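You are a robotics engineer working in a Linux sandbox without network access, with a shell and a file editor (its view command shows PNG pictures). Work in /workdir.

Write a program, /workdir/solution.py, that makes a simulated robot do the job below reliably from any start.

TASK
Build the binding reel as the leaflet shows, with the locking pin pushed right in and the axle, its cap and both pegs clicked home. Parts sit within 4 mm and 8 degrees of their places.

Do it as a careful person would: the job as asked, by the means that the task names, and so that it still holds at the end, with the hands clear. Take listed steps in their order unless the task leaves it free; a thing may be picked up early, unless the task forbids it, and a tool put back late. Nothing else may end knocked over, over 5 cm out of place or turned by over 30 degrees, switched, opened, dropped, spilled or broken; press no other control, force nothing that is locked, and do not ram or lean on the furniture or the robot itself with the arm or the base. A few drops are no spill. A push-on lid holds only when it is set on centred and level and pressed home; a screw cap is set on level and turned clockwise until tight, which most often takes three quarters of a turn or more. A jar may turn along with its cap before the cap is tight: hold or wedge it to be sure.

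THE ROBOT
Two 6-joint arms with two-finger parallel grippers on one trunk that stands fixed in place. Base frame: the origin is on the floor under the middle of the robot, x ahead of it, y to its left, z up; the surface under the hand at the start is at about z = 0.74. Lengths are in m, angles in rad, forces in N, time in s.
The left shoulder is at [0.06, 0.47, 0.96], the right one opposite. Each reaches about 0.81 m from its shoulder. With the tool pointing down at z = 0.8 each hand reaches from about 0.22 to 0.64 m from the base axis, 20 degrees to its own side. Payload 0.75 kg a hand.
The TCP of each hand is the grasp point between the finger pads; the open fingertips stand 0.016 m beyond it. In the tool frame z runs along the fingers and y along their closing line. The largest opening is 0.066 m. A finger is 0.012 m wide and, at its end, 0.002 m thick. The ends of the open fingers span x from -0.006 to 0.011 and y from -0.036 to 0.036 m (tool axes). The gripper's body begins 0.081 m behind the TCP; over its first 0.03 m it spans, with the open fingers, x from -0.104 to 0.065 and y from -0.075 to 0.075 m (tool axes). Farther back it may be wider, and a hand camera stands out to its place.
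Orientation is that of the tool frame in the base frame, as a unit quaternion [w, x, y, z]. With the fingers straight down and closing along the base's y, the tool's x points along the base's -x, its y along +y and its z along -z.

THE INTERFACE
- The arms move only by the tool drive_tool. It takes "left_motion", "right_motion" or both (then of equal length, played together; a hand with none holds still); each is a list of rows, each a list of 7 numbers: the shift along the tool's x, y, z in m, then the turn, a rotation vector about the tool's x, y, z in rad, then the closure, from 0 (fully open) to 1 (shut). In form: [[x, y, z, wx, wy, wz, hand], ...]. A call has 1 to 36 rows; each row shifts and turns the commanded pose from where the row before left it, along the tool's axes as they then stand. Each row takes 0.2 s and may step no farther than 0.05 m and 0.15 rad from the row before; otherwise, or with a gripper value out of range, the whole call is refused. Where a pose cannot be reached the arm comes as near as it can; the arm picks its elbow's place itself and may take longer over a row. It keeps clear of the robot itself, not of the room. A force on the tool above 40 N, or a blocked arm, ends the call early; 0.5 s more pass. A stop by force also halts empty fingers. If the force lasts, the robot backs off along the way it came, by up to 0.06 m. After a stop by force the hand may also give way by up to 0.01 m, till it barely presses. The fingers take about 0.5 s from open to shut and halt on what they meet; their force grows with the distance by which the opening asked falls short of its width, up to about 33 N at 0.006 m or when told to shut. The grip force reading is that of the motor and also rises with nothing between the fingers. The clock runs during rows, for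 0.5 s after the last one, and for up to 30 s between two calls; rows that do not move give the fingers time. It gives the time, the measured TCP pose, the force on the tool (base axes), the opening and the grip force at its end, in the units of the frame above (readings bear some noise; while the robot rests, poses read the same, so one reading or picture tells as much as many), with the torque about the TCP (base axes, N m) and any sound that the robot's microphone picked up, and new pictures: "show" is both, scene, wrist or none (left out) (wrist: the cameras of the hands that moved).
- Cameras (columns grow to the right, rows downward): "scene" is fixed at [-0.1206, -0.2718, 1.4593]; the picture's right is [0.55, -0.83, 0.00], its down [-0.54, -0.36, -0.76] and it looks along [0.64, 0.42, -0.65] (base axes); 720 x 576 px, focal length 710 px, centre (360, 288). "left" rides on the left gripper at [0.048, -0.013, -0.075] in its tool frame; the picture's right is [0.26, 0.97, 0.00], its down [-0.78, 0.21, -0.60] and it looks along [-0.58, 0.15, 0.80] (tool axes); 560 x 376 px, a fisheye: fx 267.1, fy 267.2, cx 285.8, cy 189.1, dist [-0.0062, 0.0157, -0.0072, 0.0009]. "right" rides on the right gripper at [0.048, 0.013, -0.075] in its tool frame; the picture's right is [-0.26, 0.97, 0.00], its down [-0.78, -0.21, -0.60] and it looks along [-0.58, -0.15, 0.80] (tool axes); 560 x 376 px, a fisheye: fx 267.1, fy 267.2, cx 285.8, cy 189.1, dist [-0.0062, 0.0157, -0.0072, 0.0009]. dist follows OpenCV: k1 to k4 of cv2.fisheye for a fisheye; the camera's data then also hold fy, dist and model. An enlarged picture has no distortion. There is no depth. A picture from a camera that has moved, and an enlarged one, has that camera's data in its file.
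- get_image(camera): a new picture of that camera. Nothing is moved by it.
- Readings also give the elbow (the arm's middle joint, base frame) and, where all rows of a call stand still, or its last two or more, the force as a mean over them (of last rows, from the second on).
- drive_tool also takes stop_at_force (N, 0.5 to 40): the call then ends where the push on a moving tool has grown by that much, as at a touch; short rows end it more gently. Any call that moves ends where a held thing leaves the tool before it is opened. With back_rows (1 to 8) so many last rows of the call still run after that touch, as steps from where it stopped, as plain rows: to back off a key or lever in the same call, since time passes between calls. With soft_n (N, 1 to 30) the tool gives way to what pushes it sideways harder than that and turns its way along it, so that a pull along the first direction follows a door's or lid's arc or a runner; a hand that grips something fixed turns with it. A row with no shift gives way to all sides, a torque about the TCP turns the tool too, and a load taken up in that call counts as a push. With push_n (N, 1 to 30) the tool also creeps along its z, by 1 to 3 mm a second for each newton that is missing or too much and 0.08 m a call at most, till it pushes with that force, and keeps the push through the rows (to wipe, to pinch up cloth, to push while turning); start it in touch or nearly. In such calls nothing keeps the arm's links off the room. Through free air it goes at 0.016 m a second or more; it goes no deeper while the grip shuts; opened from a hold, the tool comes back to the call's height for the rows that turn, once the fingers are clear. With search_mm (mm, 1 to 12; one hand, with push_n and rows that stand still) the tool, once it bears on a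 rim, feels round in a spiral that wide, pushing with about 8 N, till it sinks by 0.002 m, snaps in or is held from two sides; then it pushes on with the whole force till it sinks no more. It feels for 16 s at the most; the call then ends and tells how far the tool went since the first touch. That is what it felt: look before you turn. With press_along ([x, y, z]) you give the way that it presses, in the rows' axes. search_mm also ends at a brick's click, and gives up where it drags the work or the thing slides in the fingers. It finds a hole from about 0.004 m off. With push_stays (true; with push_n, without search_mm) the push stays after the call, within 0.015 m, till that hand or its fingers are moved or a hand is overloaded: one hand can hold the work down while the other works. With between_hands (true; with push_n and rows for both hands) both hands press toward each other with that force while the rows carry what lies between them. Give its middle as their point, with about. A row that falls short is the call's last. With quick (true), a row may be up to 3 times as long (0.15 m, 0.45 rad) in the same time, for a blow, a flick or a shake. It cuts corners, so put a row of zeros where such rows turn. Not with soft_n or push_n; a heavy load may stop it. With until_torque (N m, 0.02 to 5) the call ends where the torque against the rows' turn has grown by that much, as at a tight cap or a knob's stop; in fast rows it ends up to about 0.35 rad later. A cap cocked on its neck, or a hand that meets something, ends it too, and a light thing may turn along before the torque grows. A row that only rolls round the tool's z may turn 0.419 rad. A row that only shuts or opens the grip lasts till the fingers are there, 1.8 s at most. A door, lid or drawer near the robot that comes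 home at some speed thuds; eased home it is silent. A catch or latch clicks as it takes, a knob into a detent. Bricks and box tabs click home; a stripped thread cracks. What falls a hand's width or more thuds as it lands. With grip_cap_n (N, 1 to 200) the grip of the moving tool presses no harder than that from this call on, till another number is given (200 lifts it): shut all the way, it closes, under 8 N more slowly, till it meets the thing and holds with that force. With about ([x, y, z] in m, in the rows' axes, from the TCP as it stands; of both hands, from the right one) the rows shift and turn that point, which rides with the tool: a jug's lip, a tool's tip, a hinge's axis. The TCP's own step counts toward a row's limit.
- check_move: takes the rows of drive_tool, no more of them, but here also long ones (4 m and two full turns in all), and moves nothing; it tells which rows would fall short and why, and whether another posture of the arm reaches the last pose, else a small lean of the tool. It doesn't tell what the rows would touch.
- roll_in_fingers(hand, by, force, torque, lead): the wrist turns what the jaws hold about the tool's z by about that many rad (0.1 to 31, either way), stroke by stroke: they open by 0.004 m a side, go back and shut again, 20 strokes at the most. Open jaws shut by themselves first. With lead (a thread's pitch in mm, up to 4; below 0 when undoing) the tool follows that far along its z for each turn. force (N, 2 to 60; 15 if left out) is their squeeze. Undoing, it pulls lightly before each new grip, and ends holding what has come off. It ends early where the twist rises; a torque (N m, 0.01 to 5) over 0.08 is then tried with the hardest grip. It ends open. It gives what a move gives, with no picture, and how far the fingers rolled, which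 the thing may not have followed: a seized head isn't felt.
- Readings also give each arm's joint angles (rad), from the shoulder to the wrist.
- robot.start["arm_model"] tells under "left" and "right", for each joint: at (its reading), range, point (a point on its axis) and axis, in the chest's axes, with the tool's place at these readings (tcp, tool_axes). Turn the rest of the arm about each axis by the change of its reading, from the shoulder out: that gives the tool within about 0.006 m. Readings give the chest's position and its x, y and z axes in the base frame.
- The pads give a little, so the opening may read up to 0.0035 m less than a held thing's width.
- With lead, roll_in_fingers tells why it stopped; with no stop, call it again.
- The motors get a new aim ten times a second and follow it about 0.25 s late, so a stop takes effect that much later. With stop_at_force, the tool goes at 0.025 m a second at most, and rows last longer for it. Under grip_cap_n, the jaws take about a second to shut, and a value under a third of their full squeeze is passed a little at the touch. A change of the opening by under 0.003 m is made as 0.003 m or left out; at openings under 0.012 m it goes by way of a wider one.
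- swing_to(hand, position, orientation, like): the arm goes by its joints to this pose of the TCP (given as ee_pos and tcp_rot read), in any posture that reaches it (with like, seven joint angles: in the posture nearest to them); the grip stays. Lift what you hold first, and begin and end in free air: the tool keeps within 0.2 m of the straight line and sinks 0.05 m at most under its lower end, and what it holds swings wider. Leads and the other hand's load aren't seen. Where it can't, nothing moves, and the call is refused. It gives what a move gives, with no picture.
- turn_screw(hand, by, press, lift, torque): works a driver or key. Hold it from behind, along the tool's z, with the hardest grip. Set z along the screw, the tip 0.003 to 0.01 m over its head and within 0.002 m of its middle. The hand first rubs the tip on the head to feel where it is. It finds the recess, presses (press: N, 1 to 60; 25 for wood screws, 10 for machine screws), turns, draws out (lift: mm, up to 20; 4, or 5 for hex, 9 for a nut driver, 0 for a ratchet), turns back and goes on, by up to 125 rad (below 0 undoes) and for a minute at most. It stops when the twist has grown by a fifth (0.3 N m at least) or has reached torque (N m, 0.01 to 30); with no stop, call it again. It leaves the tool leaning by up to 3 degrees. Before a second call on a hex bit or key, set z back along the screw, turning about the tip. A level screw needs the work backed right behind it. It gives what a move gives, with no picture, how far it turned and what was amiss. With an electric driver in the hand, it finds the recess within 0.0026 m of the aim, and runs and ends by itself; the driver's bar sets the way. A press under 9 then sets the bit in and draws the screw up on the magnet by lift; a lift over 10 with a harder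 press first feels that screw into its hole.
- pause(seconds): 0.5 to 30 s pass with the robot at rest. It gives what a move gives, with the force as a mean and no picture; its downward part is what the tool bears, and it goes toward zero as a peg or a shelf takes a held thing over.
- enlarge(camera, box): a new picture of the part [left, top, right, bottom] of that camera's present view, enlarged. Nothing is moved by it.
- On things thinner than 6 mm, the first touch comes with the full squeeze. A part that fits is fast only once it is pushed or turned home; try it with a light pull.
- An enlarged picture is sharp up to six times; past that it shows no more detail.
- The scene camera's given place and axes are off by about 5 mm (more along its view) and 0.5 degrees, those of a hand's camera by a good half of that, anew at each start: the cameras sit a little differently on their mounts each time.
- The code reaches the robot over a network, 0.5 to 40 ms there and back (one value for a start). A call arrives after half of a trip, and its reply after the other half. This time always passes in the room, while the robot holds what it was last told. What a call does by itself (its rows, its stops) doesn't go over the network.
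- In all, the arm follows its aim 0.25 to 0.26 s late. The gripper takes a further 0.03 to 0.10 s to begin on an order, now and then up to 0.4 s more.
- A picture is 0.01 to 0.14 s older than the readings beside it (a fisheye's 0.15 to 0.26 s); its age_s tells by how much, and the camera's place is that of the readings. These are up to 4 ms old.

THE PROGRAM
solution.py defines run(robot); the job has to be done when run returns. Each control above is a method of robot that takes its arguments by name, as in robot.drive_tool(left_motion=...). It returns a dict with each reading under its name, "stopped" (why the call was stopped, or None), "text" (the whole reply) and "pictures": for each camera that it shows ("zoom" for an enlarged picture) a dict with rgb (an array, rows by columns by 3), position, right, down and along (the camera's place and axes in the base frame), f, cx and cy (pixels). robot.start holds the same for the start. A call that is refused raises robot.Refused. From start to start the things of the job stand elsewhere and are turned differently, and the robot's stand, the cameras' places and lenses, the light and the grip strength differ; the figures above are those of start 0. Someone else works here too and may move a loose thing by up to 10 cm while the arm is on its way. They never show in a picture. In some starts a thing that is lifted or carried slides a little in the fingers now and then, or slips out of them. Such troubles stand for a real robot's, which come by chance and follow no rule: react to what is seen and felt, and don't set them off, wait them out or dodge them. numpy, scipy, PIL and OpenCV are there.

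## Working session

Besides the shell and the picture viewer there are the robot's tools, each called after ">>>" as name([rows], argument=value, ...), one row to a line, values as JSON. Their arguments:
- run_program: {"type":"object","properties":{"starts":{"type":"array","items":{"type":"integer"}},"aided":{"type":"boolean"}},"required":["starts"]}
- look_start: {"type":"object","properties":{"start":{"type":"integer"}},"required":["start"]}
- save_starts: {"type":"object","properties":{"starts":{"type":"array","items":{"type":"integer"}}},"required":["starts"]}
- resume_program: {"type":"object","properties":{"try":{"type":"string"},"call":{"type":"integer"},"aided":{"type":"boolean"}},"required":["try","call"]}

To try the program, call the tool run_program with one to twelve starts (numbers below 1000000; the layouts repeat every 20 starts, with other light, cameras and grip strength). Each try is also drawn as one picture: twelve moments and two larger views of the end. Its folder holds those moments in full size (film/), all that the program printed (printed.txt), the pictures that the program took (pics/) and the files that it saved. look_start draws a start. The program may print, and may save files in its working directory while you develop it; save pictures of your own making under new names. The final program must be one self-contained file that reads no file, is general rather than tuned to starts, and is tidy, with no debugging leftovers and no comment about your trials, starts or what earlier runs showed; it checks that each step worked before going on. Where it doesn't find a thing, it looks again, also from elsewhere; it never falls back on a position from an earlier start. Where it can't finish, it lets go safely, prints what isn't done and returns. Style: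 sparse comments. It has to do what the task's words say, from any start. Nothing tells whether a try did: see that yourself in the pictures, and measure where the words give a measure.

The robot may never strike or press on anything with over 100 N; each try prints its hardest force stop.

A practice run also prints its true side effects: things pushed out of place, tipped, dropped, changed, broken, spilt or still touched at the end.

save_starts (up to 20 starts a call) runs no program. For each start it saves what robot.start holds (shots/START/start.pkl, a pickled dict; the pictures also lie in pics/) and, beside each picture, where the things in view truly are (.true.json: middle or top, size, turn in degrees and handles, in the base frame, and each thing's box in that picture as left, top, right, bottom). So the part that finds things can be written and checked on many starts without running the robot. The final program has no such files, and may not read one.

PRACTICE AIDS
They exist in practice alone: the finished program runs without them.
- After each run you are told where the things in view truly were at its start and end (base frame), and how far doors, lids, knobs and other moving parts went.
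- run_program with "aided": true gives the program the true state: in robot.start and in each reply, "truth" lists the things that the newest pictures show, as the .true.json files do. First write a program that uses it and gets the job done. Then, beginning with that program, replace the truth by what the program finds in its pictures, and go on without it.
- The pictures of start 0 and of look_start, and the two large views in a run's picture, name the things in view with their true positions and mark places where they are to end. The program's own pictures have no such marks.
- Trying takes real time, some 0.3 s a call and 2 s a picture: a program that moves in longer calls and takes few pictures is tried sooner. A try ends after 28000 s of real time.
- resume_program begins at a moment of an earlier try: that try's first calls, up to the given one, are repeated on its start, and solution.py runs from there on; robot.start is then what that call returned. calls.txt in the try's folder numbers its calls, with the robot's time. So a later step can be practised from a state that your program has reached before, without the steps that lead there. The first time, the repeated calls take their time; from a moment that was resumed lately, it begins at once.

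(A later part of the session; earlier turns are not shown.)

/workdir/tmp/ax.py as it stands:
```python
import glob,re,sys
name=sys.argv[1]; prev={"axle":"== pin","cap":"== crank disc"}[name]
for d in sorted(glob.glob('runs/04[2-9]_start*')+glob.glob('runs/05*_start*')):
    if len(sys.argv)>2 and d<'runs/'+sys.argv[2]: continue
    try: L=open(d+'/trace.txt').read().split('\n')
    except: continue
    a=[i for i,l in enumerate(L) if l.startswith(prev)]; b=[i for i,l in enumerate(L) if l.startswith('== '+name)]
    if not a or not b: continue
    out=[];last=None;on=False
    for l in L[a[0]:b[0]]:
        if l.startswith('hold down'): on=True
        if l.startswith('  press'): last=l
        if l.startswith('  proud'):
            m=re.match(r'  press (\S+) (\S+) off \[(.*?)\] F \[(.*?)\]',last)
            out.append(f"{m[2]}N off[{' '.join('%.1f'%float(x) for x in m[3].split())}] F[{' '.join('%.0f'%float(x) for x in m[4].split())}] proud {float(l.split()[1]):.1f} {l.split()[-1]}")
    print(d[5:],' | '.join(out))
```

>>> run_program(starts=[140,141,142,143,144,146,147,148,149,150,151,153], aided=true)

```text
start 140: the program ran to its end; ended at 1628 s after 998 calls; force stops 0; side effects: none; picture: runs/047_start140/film.png
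truly, at the start (base frame, m): reel base middle [0.465, 0.23, 0.766], turned -24.0 degrees; reel post middle [0.579, 0.611, 0.808], turned -96.0 degrees; locking pin middle [0.432, 0.616, 0.757], turned -90.0 degrees; spacer middle [0.421, -0.079, 0.761], turned -161.0 degrees; plain disc middle [0.565, -0.047, 0.803], turned -164.0 degrees; binding roll middle [0.567, -0.114, 0.786], turned -161.0 degrees; crank disc middle [0.569, -0.195, 0.803], turned 92.0 degrees; guide bar middle [0.524, 0.491, 0.754], turned -90.0 degrees; reel axle middle [0.449, 0.513, 0.765], turned -91.0 degrees; axle cap middle [0.423, -0.161, 0.762], turned 95.0 degrees; guide peg middle [0.594, 0.521, 0.776], turned -90.0 degrees; guide peg middle [0.594, 0.461, 0.776], turned -90.0 degrees; green parts tray middle [0.492, -0.13, 0.755], turned -89.0 degrees
truly, at the end (base frame, m): reel base middle [0.458, 0.137, 0.766], turned 173.0 degrees; reel post middle [0.533, 0.105, 0.822], turned -8.0 degrees; locking pin middle [0.535, 0.114, 0.778], turned 173.0 degrees; spacer middle [0.506, 0.109, 0.861], turned 80.0 degrees; plain disc middle [0.494, 0.11, 0.86], turned 83.0 degrees; binding roll middle [0.474, 0.113, 0.86], turned 83.0 degrees; crank disc middle [0.441, 0.117, 0.859], turned 82.0 degrees; guide bar middle [0.491, 0.195, 0.798], turned -7.0 degrees; axle cap middle [0.44, 0.117, 0.86], turned 81.0 degrees; guide peg middle [0.516, 0.192, 0.778], turned -128.0 degrees; guide peg middle [0.464, 0.199, 0.778], turned -121.0 degrees; red parts tray middle [0.493, 0.541, 0.754], turned -90.0 degrees
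drops ['pin', 'first peg']
failed []
Trying again: injected drop.
 Trying again: injected drop.
 END

start 141: the program ran to its end; ended at 1726 s after 1051 calls; force stops 0; side effects: none; picture: runs/047_start141/film.png
truly, at the start (base frame, m): reel base middle [0.451, 0.174, 0.766], turned 27.0 degrees; reel post middle [0.538, 0.56, 0.808], turned -99.0 degrees; locking pin middle [0.392, 0.573, 0.757], turned -93.0 degrees; spacer middle [0.383, -0.095, 0.761], turned -170.0 degrees; plain disc middle [0.53, -0.084, 0.803], turned -173.0 degrees; binding roll middle [0.522, -0.151, 0.786], turned -170.0 degrees; crank disc middle [0.512, -0.231, 0.803], turned 83.0 degrees; guide bar middle [0.468, 0.49, 0.754], turned -17.0 degrees; reel axle middle [0.403, 0.469, 0.765], turned -94.0 degrees; axle cap middle [0.373, -0.177, 0.762], turned 86.0 degrees; guide peg middle [0.548, 0.469, 0.776], turned -93.0 degrees; guide peg middle [0.545, 0.409, 0.776], turned -93.0 degrees; green parts tray middle [0.446, -0.156, 0.755], turned -97.0 degrees
truly, at the end (base frame, m): reel base middle [0.426, 0.115, 0.766], turned 175.0 degrees; reel post middle [0.503, 0.086, 0.822], turned -6.0 degrees; locking pin middle [0.505, 0.095, 0.778], turned 175.0 degrees; plain disc middle [0.463, 0.089, 0.861], turned 85.0 degrees; binding roll middle [0.443, 0.091, 0.86], turned 85.0 degrees; crank disc middle [0.41, 0.094, 0.859], turned 82.0 degrees; guide bar middle [0.456, 0.174, 0.798], turned 175.0 degrees; axle cap middle [0.409, 0.094, 0.86], turned 84.0 degrees; guide peg middle [0.482, 0.172, 0.778], turned -114.0 degrees; guide peg middle [0.43, 0.176, 0.778], turned 106.0 degrees; red parts tray middle [0.448, 0.495, 0.754], turned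 -93.0 degrees
drops ['cap', 'pin']
failed []
Trying again: injected drop.
 Trying again: injected drop.
 END

start 142: the program ran to its end; ended at 1307 s after 833 calls; force stops 0; side effects: none; picture: runs/047_start142/film.png
truly, at the start (base frame, m): reel base middle [0.41, 0.207, 0.766], turned 170.0 degrees; reel post middle [0.545, 0.542, 0.808], turned -111.0 degrees; locking pin middle [0.405, 0.586, 0.757], turned -105.0 degrees; spacer middle [0.359, -0.111, 0.761], turned -153.0 degrees; plain disc middle [0.497, -0.059, 0.803], turned -156.0 degrees; binding roll middle [0.508, -0.125, 0.786], turned -153.0 degrees; crank disc middle [0.522, -0.205, 0.803], turned 100.0 degrees; guide bar middle [0.442, 0.477, 0.754], turned -109.0 degrees; reel axle middle [0.393, 0.482, 0.765], turned -106.0 degrees; axle cap middle [0.373, -0.192, 0.762], turned 103.0 degrees; guide peg middle [0.535, 0.451, 0.776], turned -105.0 degrees; guide peg middle [0.519, 0.393, 0.776], turned -105.0 degrees; green parts tray middle [0.437, -0.151, 0.755], turned -80.0 degrees
truly, at the end (base frame, m): reel base middle [0.408, 0.111, 0.766], turned 169.0 degrees; reel post middle [0.481, 0.075, 0.822], turned -11.0 degrees; locking pin middle [0.483, 0.084, 0.778], turned 169.0 degrees; plain disc middle [0.443, 0.082, 0.861], turned 79.0 degrees; binding roll middle [0.423, 0.085, 0.86], turned 79.0 degrees; crank disc middle [0.39, 0.092, 0.859], turned 79.0 degrees; guide bar middle [0.444, 0.166, 0.798], turned 170.0 degrees; axle cap middle [0.389, 0.092, 0.86], turned 77.0 degrees; guide peg middle [0.469, 0.162, 0.778], turned 95.0 degrees; guide peg middle [0.418, 0.172, 0.778], turned 75.0 degrees; red parts tray middle [0.441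, 0.498, 0.754], turned -106.0 degrees
drops ['post', 'axle']
failed []
Trying again: injected drop.
 Trying again: injected drop.
 END

start 143: the program ran to its end; ended at 1564 s after 1011 calls; force stops 0; side effects: none; picture: runs/047_start143/film.png
truly, at the start (base frame, m): reel base middle [0.545, 0.229, 0.766], turned 104.0 degrees; reel post middle [0.577, 0.607, 0.808], turned -101.0 degrees; locking pin middle [0.431, 0.625, 0.757], turned -95.0 degrees; spacer middle [0.412, -0.056, 0.761], turned -163.0 degrees; plain disc middle [0.557, -0.028, 0.803], turned -166.0 degrees; binding roll middle [0.557, -0.095, 0.786], turned -163.0 degrees; crank disc middle [0.556, -0.176, 0.803], turned 90.0 degrees; guide bar middle [0.511, 0.492, 0.754], turned -95.0 degrees; reel axle middle [0.439, 0.521, 0.765], turned -96.0 degrees; axle cap middle [0.411, -0.138, 0.762], turned 93.0 degrees; guide peg middle [0.584, 0.516, 0.776], turned -95.0 degrees; guide peg middle [0.578, 0.456, 0.776], turned -95.0 degrees; green parts tray middle [0.482, -0.108, 0.755], turned -90.0 degrees
truly, at the end (base frame, m): reel base middle [0.448, 0.144, 0.766], turned 179.0 degrees; reel post middle [0.527, 0.12, 0.822], turned -2.0 degrees; locking pin middle [0.528, 0.13, 0.778], turned 179.0 degrees; spacer middle [0.5, 0.121, 0.861], turned 89.0 degrees; plain disc middle [0.488, 0.121, 0.861], turned 89.0 degrees; binding roll middle [0.468, 0.121, 0.86], turned 89.0 degrees; crank disc middle [0.434, 0.122, 0.859], turned 88.0 degrees; guide bar middle [0.474, 0.205, 0.798], turned -1.0 degrees; axle cap middle [0.432, 0.122, 0.86], turned 87.0 degrees; guide peg middle [0.5, 0.205, 0.779], turned -131.0 degrees; guide peg middle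 [0.448, 0.206, 0.778], turned -139.0 degrees; red parts tray middle [0.482, 0.539, 0.754], turned -95.0 degrees
drops ['spacer', 'second peg']
failed []
Trying again: the left hand lost its load.
 Trying again: injected drop.
 Trying again: injected drop.
 END

start 144: the program ran to its end; ended at 2097 s after 1239 calls; force stops 0; side effects: none; picture: runs/047_start144/film.png
truly, at the start (base frame, m): reel base middle [0.451, 0.225, 0.766], turned -58.0 degrees; reel post middle [0.579, 0.61, 0.808], turned -96.0 degrees; locking pin middle [0.432, 0.615, 0.757], turned -90.0 degrees; spacer middle [0.415, -0.053, 0.761], turned -162.0 degrees; plain disc middle [0.559, -0.021, 0.803], turned -165.0 degrees; binding roll middle [0.56, -0.088, 0.786], turned -162.0 degrees; crank disc middle [0.562, -0.169, 0.803], turned 91.0 degrees; guide bar middle [0.524, 0.49, 0.754], turned -90.0 degrees; reel axle middle [0.449, 0.512, 0.765], turned -91.0 degrees; axle cap middle [0.416, -0.135, 0.762], turned 94.0 degrees; guide peg middle [0.594, 0.52, 0.776], turned -90.0 degrees; guide peg middle [0.594, 0.46, 0.776], turned -90.0 degrees; green parts tray middle [0.486, -0.104, 0.755], turned -89.0 degrees
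truly, at the end (base frame, m): reel base middle [0.454, 0.149, 0.766], turned 177.0 degrees; reel post middle [0.531, 0.122, 0.822], turned -4.0 degrees; locking pin middle [0.533, 0.132, 0.778], turned 177.0 degrees; spacer middle [0.504, 0.124, 0.861], turned 86.0 degrees; plain disc middle [0.491, 0.125, 0.861], turned 84.0 degrees; binding roll middle [0.471, 0.126, 0.86], turned 86.0 degrees; crank disc middle [0.438, 0.128, 0.859], turned 85.0 degrees; guide bar middle [0.483, 0.209, 0.798], turned -2.0 degrees; reel axle middle [0.482, 0.125, 0.861], turned -82.0 degrees; axle cap middle [0.437, 0.128, 0.86], turned 85.0 degrees; guide peg middle [0.508, 0.208, 0.778], turned -114.0 degrees; guide peg middle [0.456, 0.211, 0.778], turned -119.0 degrees; red parts tray middle [0.492, 0.54, 0.754], turned -90.0 degrees
drops ['first peg', 'plain disc']
failed []
Trying again: the right hand lost its load.
 Trying again: the right hand lost its load.
 Trying again: the right hand lost its load.
 Trying again: injected drop.
 END

start 146: the program ran to its end; ended at 1508 s after 864 calls; force stops 0; side effects: none; picture: runs/047_start146/film.png
truly, at the start (base frame, m): reel base middle [0.478, 0.187, 0.766], turned 119.0 degrees; reel post middle [0.529, 0.56, 0.808], turned -95.0 degrees; locking pin middle [0.382, 0.565, 0.757], turned -90.0 degrees; spacer middle [0.368, -0.096, 0.761], turned -158.0 degrees; plain disc middle [0.51, -0.056, 0.803], turned -161.0 degrees; binding roll middle [0.515, -0.123, 0.786], turned -158.0 degrees; crank disc middle [0.521, -0.204, 0.803], turned 95.0 degrees; guide bar middle [0.441, 0.494, 0.754], turned -104.0 degrees; reel axle middle [0.399, 0.462, 0.765], turned -91.0 degrees;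 axle cap middle [0.374, -0.178, 0.762], turned 98.0 degrees; guide peg middle [0.544, 0.47, 0.776], turned -90.0 degrees; guide peg middle [0.544, 0.41, 0.776], turned -90.0 degrees; green parts tray middle [0.442, -0.143, 0.755], turned -86.0 degrees; binding reel leaflet middle [0.768, 0.17, 0.873], turned -82.0 degrees; red parts tray middle [0.444, 0.49, 0.754], turned -90.0 degrees
truly, at the end (base frame, m): reel base middle [0.412, 0.106, 0.766], turned 170.0 degrees; reel post middle [0.486, 0.07, 0.822], turned -10.0 degrees; locking pin middle [0.487, 0.197, 0.76], turned -168.0 degrees; plain disc middle [0.554, -0.004, 0.764], turned -101.0 degrees; binding roll middle [0.434, 0.08, 0.86], turned 80.0 degrees; crank disc middle [0.401, 0.086, 0.859], turned 79.0 degrees; guide bar middle [0.448, 0.162, 0.798], turned 170.0 degrees; reel axle middle [0.438, 0.079, 0.861], turned -97.0 degrees; axle cap middle [0.393, 0.087, 0.86], turned 79.0 degrees; guide peg middle [0.473, 0.158, 0.778], turned 86.0 degrees; guide peg middle [0.422, 0.167, 0.778], turned 120.0 degrees; red parts tray middle [0.442, 0.49, 0.754], turned -90.0 degrees
drops ['plain disc', 'pin']
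GAVE UP pin the pin is nowhere to be seen
GAVE UP plain disc the plain disc lies where the fingers can't take it
failed ['pin', 'plain disc']
Trying again: the right hand lost its load.
 Trying again: the right hand lost its load.
 Trying again: the plain disc lies where the fingers can't take it.
 Trying again: the plain disc lies where the fingers can't take it.
 END

start 147: the program ran to its end; ended at 2042 s after 1154 calls; force stops 0; side effects: none; picture: runs/047_start147/film.png
truly, at the start (base frame, m): reel base middle [0.533, 0.214, 0.766], turned -110.0 degrees; reel post middle [0.58, 0.611, 0.808], turned -101.0 degrees; locking pin middle [0.434, 0.629, 0.757], turned -95.0 degrees; spacer middle [0.414, -0.083, 0.761], turned -162.0 degrees; plain disc middle [0.558, -0.053, 0.803], turned -165.0 degrees; binding roll middle [0.559, -0.12, 0.786], turned -162.0 degrees; crank disc middle [0.56, -0.201, 0.803], turned 91.0 degrees; guide bar middle [0.511, 0.552, 0.754], turned -86.0 degrees; reel axle middle [0.442, 0.525, 0.765], turned -96.0 degrees; axle cap middle [0.415, -0.165, 0.762], turned 94.0 degrees; guide peg middle [0.587, 0.52, 0.776], turned -95.0 degrees; guide peg middle [0.581, 0.46, 0.776], turned -95.0 degrees; green parts tray middle [0.484, -0.134, 0.755], turned -89.0 degrees
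truly, at the end (base frame, m): reel base middle [0.451, 0.123, 0.766], turned 175.0 degrees; reel post middle [0.528, 0.094, 0.822], turned -5.0 degrees; locking pin middle [0.529, 0.103, 0.778], turned 175.0 degrees; plain disc middle [0.488, 0.097, 0.86], turned 85.0 degrees; binding roll middle [0.468, 0.099, 0.86], turned 85.0 degrees; crank disc middle [0.435, 0.103, 0.859], turned -97.0 degrees; guide bar middle [0.481, 0.182, 0.798], turned -5.0 degrees; axle cap middle [0.434, 0.102, 0.86], turned 82.0 degrees; guide peg middle [0.506, 0.18, 0.778], turned -144.0 degrees; guide peg middle [0.455, 0.184, 0.778], turned -114.0 degrees; red parts tray middle [0.488, 0.548, 0.754], turned -95.0 degrees
drops ['axle', 'crank disc']
failed []
Trying again: injected drop.
 Trying again: the right hand lost its load.
 Trying again: the right hand lost its load.
 Trying again: the right hand lost its load.
 END

start 148: the program ran to its end; ended at 1233 s after 806 calls; force stops 0; side effects: none; picture: runs/047_start148/film.png
truly, at the start (base frame, m): reel base middle [0.428, 0.116, 0.766], turned 142.0 degrees; reel post middle [0.524, 0.511, 0.808], turned -98.0 degrees; locking pin middle [0.377, 0.521, 0.757], turned -92.0 degrees; spacer middle [0.374, -0.138, 0.761], turned -163.0 degrees; plain disc middle [0.519, -0.109, 0.803], turned -166.0 degrees; binding roll middle [0.519, -0.176, 0.786], turned -163.0 degrees; crank disc middle [0.519, -0.257, 0.803], turned 90.0 degrees; guide bar middle [0.475, 0.458, 0.754], turned 20.0 degrees; reel axle middle [0.39, 0.418, 0.765], turned -93.0 degrees; axle cap middle [0.374, -0.22, 0.762], turned 93.0 degrees; guide peg middle [0.536, 0.421, 0.776], turned -92.0 degrees; guide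 peg middle [0.533, 0.361, 0.776], turned -92.0 degrees; green parts tray middle [0.444, -0.19, 0.755], turned -90.0 degrees
truly, at the end (base frame, m): reel base middle [0.406, 0.104, 0.766], turned 178.0 degrees; reel post middle [0.484, 0.08, 0.822], turned -2.0 degrees; locking pin middle [0.485, 0.089, 0.778], turned 179.0 degrees; spacer middle [0.458, 0.08, 0.861], turned 83.0 degrees; plain disc middle [0.446, 0.081, 0.861], turned 88.0 degrees; binding roll middle [0.426, 0.082, 0.86], turned 88.0 degrees; crank disc middle [0.393, 0.083, 0.859], turned 87.0 degrees; guide bar middle [0.433, 0.165, 0.798], turned -2.0 degrees; reel axle middle [0.435, 0.081, 0.861], turned -90.0 degrees; axle cap middle [0.39, 0.083, 0.86], turned 86.0 degrees; guide peg middle [0.459, 0.164, 0.778], turned 94.0 degrees; guide peg middle [0.406, 0.166, 0.778], turned 106.0 degrees; red parts tray middle [0.433, 0.445, 0.754], turned -92.0 degrees
drops ['post', 'bar']
failed []
Trying again: injected drop.
 Trying again: injected drop.
 END

start 149: the program ran to its end; ended at 1948 s after 1095 calls; force stops 8, the hardest at 50 N; side effects: none; picture: runs/047_start149/film.png
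truly, at the start (base frame, m): reel base middle [0.434, 0.262, 0.766], turned -86.0 degrees; reel post middle [0.529, 0.66, 0.808], turned -96.0 degrees; locking pin middle [0.382, 0.665, 0.757], turned -90.0 degrees; spacer middle [0.372, 0.011, 0.761], turned -164.0 degrees; plain disc middle [0.517, 0.038, 0.803], turned -167.0 degrees; binding roll middle [0.516, -0.029, 0.786], turned -164.0 degrees; crank disc middle [0.515, -0.11, 0.803], turned 89.0 degrees; guide bar middle [0.474, 0.588, 0.754], turned -99.0 degrees; reel axle middle [0.399, 0.562, 0.765], turned -91.0 degrees; axle cap middle [0.37, -0.071, 0.762], turned 92.0 degrees; guide peg middle [0.544, 0.57, 0.776], turned -90.0 degrees; guide peg middle [0.544, 0.51, 0.776], turned -90.0 degrees; green parts tray middle [0.441, -0.042, 0.755], turned -91.0 degrees; binding reel leaflet middle [0.748, 0.219, 0.873], turned -81.0 degrees; red parts tray middle [0.444, 0.59, 0.754], turned -90.0 degrees
truly, at the end (base frame, m): reel base middle [0.384, 0.199, 0.766], turned -177.0 degrees; reel post middle [0.464, 0.181, 0.822], turned 3.0 degrees; locking pin middle [0.464, 0.19, 0.778], turned -177.0 degrees; plain disc middle [0.424, 0.179, 0.86], turned 89.0 degrees; binding roll middle [0.404, 0.178, 0.86], turned 92.0 degrees; crank disc middle [0.371, 0.176, 0.859], turned -84.0 degrees; guide bar middle [0.406, 0.261, 0.798], turned -176.0 degrees; axle cap middle [0.37, 0.176, 0.86], turned 91.0 degrees; guide peg middle [0.431, 0.263, 0.778], turned 84.0 degrees; guide peg middle [0.379, 0.26, 0.778], turned -139.0 degrees; red parts tray middle [0.441, 0.59, 0.754], turned -90.0 degrees
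drops ['second peg', 'crank disc']
failed []
Trying again: the right hand lost its load.
 Trying again: the right hand lost its load.
 Trying again: injected drop.
 Trying again: the fingers missed the second peg.
 END

start 150: the program ran to its end; ended at 1422 s after 894 calls; force stops 0; side effects: none; picture: runs/047_start150/film.png
truly, at the start (base frame, m): reel base middle [0.426, 0.271, 0.766], turned -59.0 degrees; reel post middle [0.479, 0.66, 0.808], turned -96.0 degrees; locking pin middle [0.332, 0.665, 0.757], turned -90.0 degrees; spacer middle [0.32, 0.009, 0.761], turned -165.0 degrees; plain disc middle [0.466, 0.032, 0.803], turned -168.0 degrees; binding roll middle [0.463, -0.035, 0.786], turned -165.0 degrees; crank disc middle [0.459, -0.116, 0.803], turned 88.0 degrees; guide bar middle [0.407, 0.606, 0.754], turned -95.0 degrees; reel axle middle [0.349, 0.562, 0.765], turned -91.0 degrees; axle cap middle [0.316, -0.072, 0.762], turned 91.0 degrees; guide peg middle [0.494, 0.57, 0.776], turned -90.0 degrees; guide peg middle [0.494, 0.51, 0.776], turned -90.0 degrees; binding reel leaflet middle [0.7, 0.281, 0.873], turned -89.0 degrees; green parts tray middle [0.387, -0.046, 0.755], turned -93.0 degrees; red parts tray middle [0.394, 0.59, 0.754], turned -90.0 degrees
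truly, at the end (base frame, m): reel base middle [0.337, 0.209, 0.766], turned 179.0 degrees; reel post middle [0.416, 0.186, 0.822], turned -1.0 degrees; locking pin middle [0.416, 0.195, 0.778], turned -180.0 degrees; plain disc middle [0.377, 0.186, 0.861], turned 85.0 degrees; binding roll middle [0.356, 0.187, 0.86], turned -91.0 degrees; crank disc middle [0.323, 0.187, 0.859], turned 89.0 degrees; guide bar middle [0.362, 0.27, 0.798], turned 179.0 degrees; axle cap middle [0.321, 0.187, 0.86], turned 87.0 degrees; guide peg middle [0.387, 0.27, 0.779], turned 30.0 degrees; guide peg middle [0.336, 0.27, 0.778], turned 92.0 degrees; red parts tray middle [0.392, 0.59, 0.754], turned -90.0 degrees
drops ['second peg', 'roll']
failed []
Trying again: injected drop.
 Trying again: injected drop.
 END

start 151: the program ran to its end; ended at 1665 s after 1000 calls; force stops 0; side effects: none; picture: runs/047_start151/film.png
truly, at the start (base frame, m): reel base middle [0.456, 0.289, 0.766], turned -78.0 degrees; reel post middle [0.529, 0.66, 0.808], turned -96.0 degrees; locking pin middle [0.382, 0.665, 0.757], turned -90.0 degrees; spacer middle [0.366, -0.025, 0.761], turned -171.0 degrees; plain disc middle [0.514, -0.016, 0.803], turned -173.0 degrees; binding roll middle [0.505, -0.082, 0.786], turned -171.0 degrees; crank disc middle [0.494, -0.162, 0.803], turned 83.0 degrees; guide bar middle [0.464, 0.584, 0.754], turned -84.0 degrees; reel axle middle [0.399, 0.562, 0.765], turned -91.0 degrees; axle cap middle [0.355, -0.106, 0.762], turned 85.0 degrees; guide peg middle [0.544, 0.57, 0.776], turned -90.0 degrees; guide peg middle [0.544, 0.51, 0.776], turned -90.0 degrees; green parts tray middle [0.428, -0.086, 0.755], turned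 -98.0 degrees; binding reel leaflet middle [0.763, 0.275, 0.873], turned -79.0 degrees; red parts tray middle [0.444, 0.59, 0.754], turned -90.0 degrees
truly, at the end (base frame, m): reel base middle [0.379, 0.166, 0.766], turned 174.0 degrees; reel post middle [0.455, 0.136, 0.822], turned -6.0 degrees; locking pin middle [0.457, 0.145, 0.778], turned 173.0 degrees; spacer middle [0.428, 0.139, 0.861], turned 84.0 degrees; plain disc middle [0.415, 0.14, 0.861], turned 84.0 degrees; binding roll middle [0.375, 0.145, 0.86], turned 84.0 degrees; crank disc middle [0.386, -0.239, 0.752], turned -42.0 degrees; guide bar middle [0.411, 0.225, 0.798], turned -6.0 degrees; reel axle middle [0.406, 0.141, 0.861], turned -95.0 degrees; axle cap middle [0.354, -0.108, 0.762], turned 173.0 degrees; guide peg middle [0.436, 0.222, 0.778], turned -151.0 degrees; guide peg middle [0.384, 0.228, 0.778], turned -147.0 degrees; red parts tray middle [0.443, 0.59, 0.754], turned -90.0 degrees
drops ['first peg', 'crank disc']
GAVE UP crank disc the fingers missed the crank disc
GAVE UP cap the cap lies where the fingers can't take it
failed ['crank disc', 'cap']
Trying again: the fingers missed the crank disc.
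 Trying again: the cap lies where the fingers can't take it.
 Trying again: the cap lies where the fingers can't take it.
 Trying again: injected drop.
 END

start 153: the program ran to its end; ended at 1675 s after 1101 calls; force stops 0; side effects: none; picture: runs/047_start153/film.png
truly, at the start (base frame, m): reel base middle [0.411, 0.28, 0.766], turned 105.0 degrees; reel post middle [0.529, 0.66, 0.808], turned -96.0 degrees; locking pin middle [0.382, 0.665, 0.757], turned -90.0 degrees; spacer middle [0.381, 0.027, 0.761], turned -170.0 degrees; plain disc middle [0.528, 0.037, 0.803], turned -173.0 degrees; binding roll middle [0.52, -0.029, 0.786], turned -170.0 degrees; crank disc middle [0.509, -0.11, 0.803], turned 83.0 degrees; guide bar middle [0.449, 0.566, 0.754], turned 71.0 degrees; reel axle middle [0.399, 0.562, 0.765], turned -91.0 degrees; axle cap middle [0.37, -0.054, 0.762], turned 86.0 degrees; guide peg middle [0.544, 0.57, 0.776], turned -90.0 degrees; guide peg middle [0.544, 0.51, 0.776], turned -90.0 degrees; green parts tray middle [0.444, -0.034, 0.755], turned -97.0 degrees; binding reel leaflet middle [0.724, 0.313, 0.873], turned -91.0 degrees
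truly, at the end (base frame, m): reel base middle [0.4, 0.208, 0.766], turned 177.0 degrees; reel post middle [0.477, 0.182, 0.822], turned -5.0 degrees; locking pin middle [0.479, 0.191, 0.778], turned 176.0 degrees; spacer middle [0.451, 0.184, 0.861], turned -90.0 degrees; plain disc middle [0.438, 0.184, 0.861], turned -91.0 degrees; binding roll middle [0.418, 0.185, 0.86], turned 87.0 degrees; crank disc middle [0.385, 0.187, 0.859], turned 86.0 degrees; guide bar middle [0.429, 0.268, 0.798], turned 176.0 degrees; reel axle middle [0.428, 0.185, 0.861], turned -90.0 degrees; axle cap middle [0.383, 0.188, 0.86], turned 85.0 degrees; guide peg middle [0.454, 0.267, 0.778], turned -141.0 degrees; guide peg middle [0.402, 0.27, 0.778], turned 122.0 degrees; red parts tray middle [0.442, 0.59, 0.754], turned -90.0 degrees
drops ['pin', 'post']
failed []
Trying again: injected drop.
 Trying again: injected drop.
 Trying again: the crank disc won't go in.
 Trying again: the crank disc won't go in.
 END
```

```bash
cd /workdir; for d in runs/047_start*; do awk -v d=${d:14} '/== survey/{p=1} p&&/^(SEARCH|Trying|Giving|GAVE)/{sub("Trying again: ","T:"); sub(/ \[.*/,""); s=s " | " substr($0,1,40)} END{if(s)print d s}' $d/trace.txt | cut -c1-1100; done; python tmp/ax.py axle 047; python tmp/ax.py cap 047
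```

```text
140 | T:injected drop. | SEARCH pin | T:injected drop. | SEARCH first peg
141 | T:injected drop. | SEARCH pin | T:injected drop. | SEARCH cap | SEARCH bar
142 | T:injected drop. | SEARCH post | T:injected drop. | SEARCH axle
143 | T:the left hand lost its load. | SEARCH pin | T:injected drop. | SEARCH spacer | T:injected drop. | SEARCH second peg
144 | T:injected drop. | SEARCH plain disc | T:the right hand lost its load. | SEARCH plain disc | T:the right hand lost its load. | SEARCH plain disc | T:the right hand lost its load. | SEARCH plain disc | T:the right hand lost its load. | SEARCH plain disc | T:the right hand lost its load. | SEARCH plain disc | T:the right hand lost its load. | SEARCH plain disc | T:the right hand lost its load. | SEARCH plain disc | T:the right hand lost its load. | SEARCH plain disc | T:the right hand lost its load. | SEARCH plain disc | T:the right hand lost its load. | SEARCH plain disc | T:injected drop. | SEARCH first peg
146 | T:injected drop. | SEARCH pin | GAVE UP pin the pin is nowhere to be see | SEARCH plain disc | T:injected drop. | SEARCH plain disc | T:the right hand lost its load. | SEARCH plain disc | T:the right hand lost its load. | SEARCH plain disc | T:the plain disc lies where the fingers  | T:the plain disc lies where the fingers  | SEARCH base | SEARCH plain disc | GAVE UP plain disc the plain disc lies w
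147 | T:injected drop. | SEARCH axle | T:injected drop. | SEARCH crank disc | T:the right hand lost its load. | SEARCH crank disc | T:the right hand lost its load. | SEARCH crank disc | T:the right hand lost its load. | SEARCH crank disc | SEARCH bar
148 | T:injected drop. | SEARCH post | T:injected drop. | SEARCH bar
149 | SEARCH plain disc | T:injected drop. | SEARCH crank disc | T:the right hand lost its load. | SEARCH crank disc | T:the right hand lost its load. | SEARCH crank disc | T:the right hand lost its load. | SEARCH crank disc | T:injected drop. | SEARCH second peg | T:the fingers missed the second peg.
150 | T:injected drop. | SEARCH roll | T:injected drop. | SEARCH second peg
151 | SEARCH plain disc | T:injected drop. | SEARCH crank disc | T:the right hand lost its load. | SEARCH crank disc | T:the fingers missed the crank disc. | T:the fingers missed the crank disc. | T:the fingers missed the crank disc. | T:the fingers missed the crank disc. | T:the fingers missed the crank disc. | T:the fingers missed the crank disc. | T:the fingers missed the crank disc. | T:the fingers missed the crank disc. | T:the fingers missed the crank disc. | T:the fingers missed the crank disc. | GAVE UP crank disc the fingers missed th | T:the cap lies where the fingers can't t | T:the cap lies where the fingers can't t | SEARCH base | SEARCH cap | GAVE UP cap the cap lies where the finge | T:injected drop. | SEARCH first peg
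153 | T:injected drop. | SEARCH post | T:injected drop. | SEARCH pin | T:the crank disc won't go in. | T:the crank disc won't go in. | SEARCH base
047_start140 9N off[-0.1 1.2 -3.2] F[-1 2 8] proud 0.3 True
047_start141 11N off[-0.8 2.5 -5.4] F[0 -0 13] proud 0.3 True
047_start142 11N off[-1.0 1.0 -7.6] F[-0 -0 14] proud 0.3 True
047_start143 11N off[-0.6 2.0 -3.9] F[-0 -2 17] proud 0.4 True
047_start144 11N off[-0.4 1.6 -3.4] F[-2 -2 16] proud 0.4 True
047_start146 11N off[-0.0 2.4 -3.8] F[0 -0 13] proud 0.2 True
047_start147 13N off[-2.7 -1.9 -23.8] F[-0 1 11] proud 3.1 False | 11N off[0.9 -4.1 -8.5] F[1 -1 11] proud 0.8 True
047_start148 11N off[1.5 -0.4 -6.4] F[1 -1 14] proud 0.5 True
047_start149 11N off[-1.3 0.4 -6.8] F[2 -2 13] proud 0.7 True
047_start150 11N off[1.4 1.2 -4.8] F[0 -2 16] proud 0.4 True
047_start151 11N off[0.2 1.9 -4.3] F[8 -5 14] proud 0.4 True
047_start153 9N off[0.1 2.5 -3.2] F[0 0 9] proud 0.4 True
047_start140 9N off[-0.9 -1.2 -4.4] F[-4 -3 10] proud -1.2 True
047_start141 4N off[2.1 -2.5 -4.0] F[6 3 10] proud -0.6 True
047_start142 11N off[-2.3 -3.9 -4.3] F[-5 -4 12] proud -0.5 True
047_start143 9N off[-1.2 -2.7 -5.3] F[-5 -0 11] proud -1.0 True
047_start144 9N off[-1.4 -2.6 -4.4] F[-7 1 11] proud -0.6 True
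047_start146 9N off[-0.1 -4.4 -5.2] F[-3 -4 9] proud -0.4 True
047_start147 9N off[-3.0 -2.6 -5.8] F[-6 4 13] proud -0.6 True
047_start148 11N off[-2.9 -4.0 -8.1] F[0 -2 12] proud -0.3 True
047_start149 9N off[-2.2 -4.1 -5.9] F[-8 5 14] proud -0.7 True
047_start150 9N off[-3.4 -3.0 -4.7] F[-6 2 11] proud -0.6 True
047_start151 
047_start153 9N off[-2.3 -3.0 -4.5] F[-6 1 12] proud -1.1 True
```

```bash
cd /workdir; ls; wc -l src/*.py; cat build.sh; ls runs | tail -30
```

```text
__pycache__
build.sh
exp
pics
runs
shots
solution.py
src
src_ctx10a
src_ctx11a
src_ctx4
src_ctx6
src_ctx7
src_ctx8
src_ctx9
start0
tmp
   149 src/arm.py
    22 src/colours.py
   106 src/eyes.py
   135 src/find.py
   212 src/fitting.py
   415 src/job.py
   146 src/kin.py
   141 src/parts.py
   371 src/plan.py
   133 src/shapes.py
   134 src/slide.py
   208 src/vision.py
   122 src/world.py
  2294 total
#!/bin/bash
# usage: build.sh [extra dev files...]; without any, the debug prints are left out
cd /workdir
f=""; for m in kin shapes colours vision parts world arm eyes find plan slide fitting job; do [ -f src/$m.py ] && f="$f src/$m.py"; done
if [ $# = 0 ]; then cat $f | grep -v '^ *print("' > solution.py; else cat $f "$@" > solution.py; fi
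python3 -m py_compile solution.py
045_start114
045_start115
045_start116
045_start117
045_start118
045_start119
045_start120
045_start125
045_start127
045_start130
046_start105
046_start108
046_start112
046_start113
046_start115
046_start117
046_start118
046_start119
047_start140
047_start141
047_start142
047_start143
047_start144
047_start146
047_start147
047_start148
047_start149
047_start150
047_start151
047_start153
```

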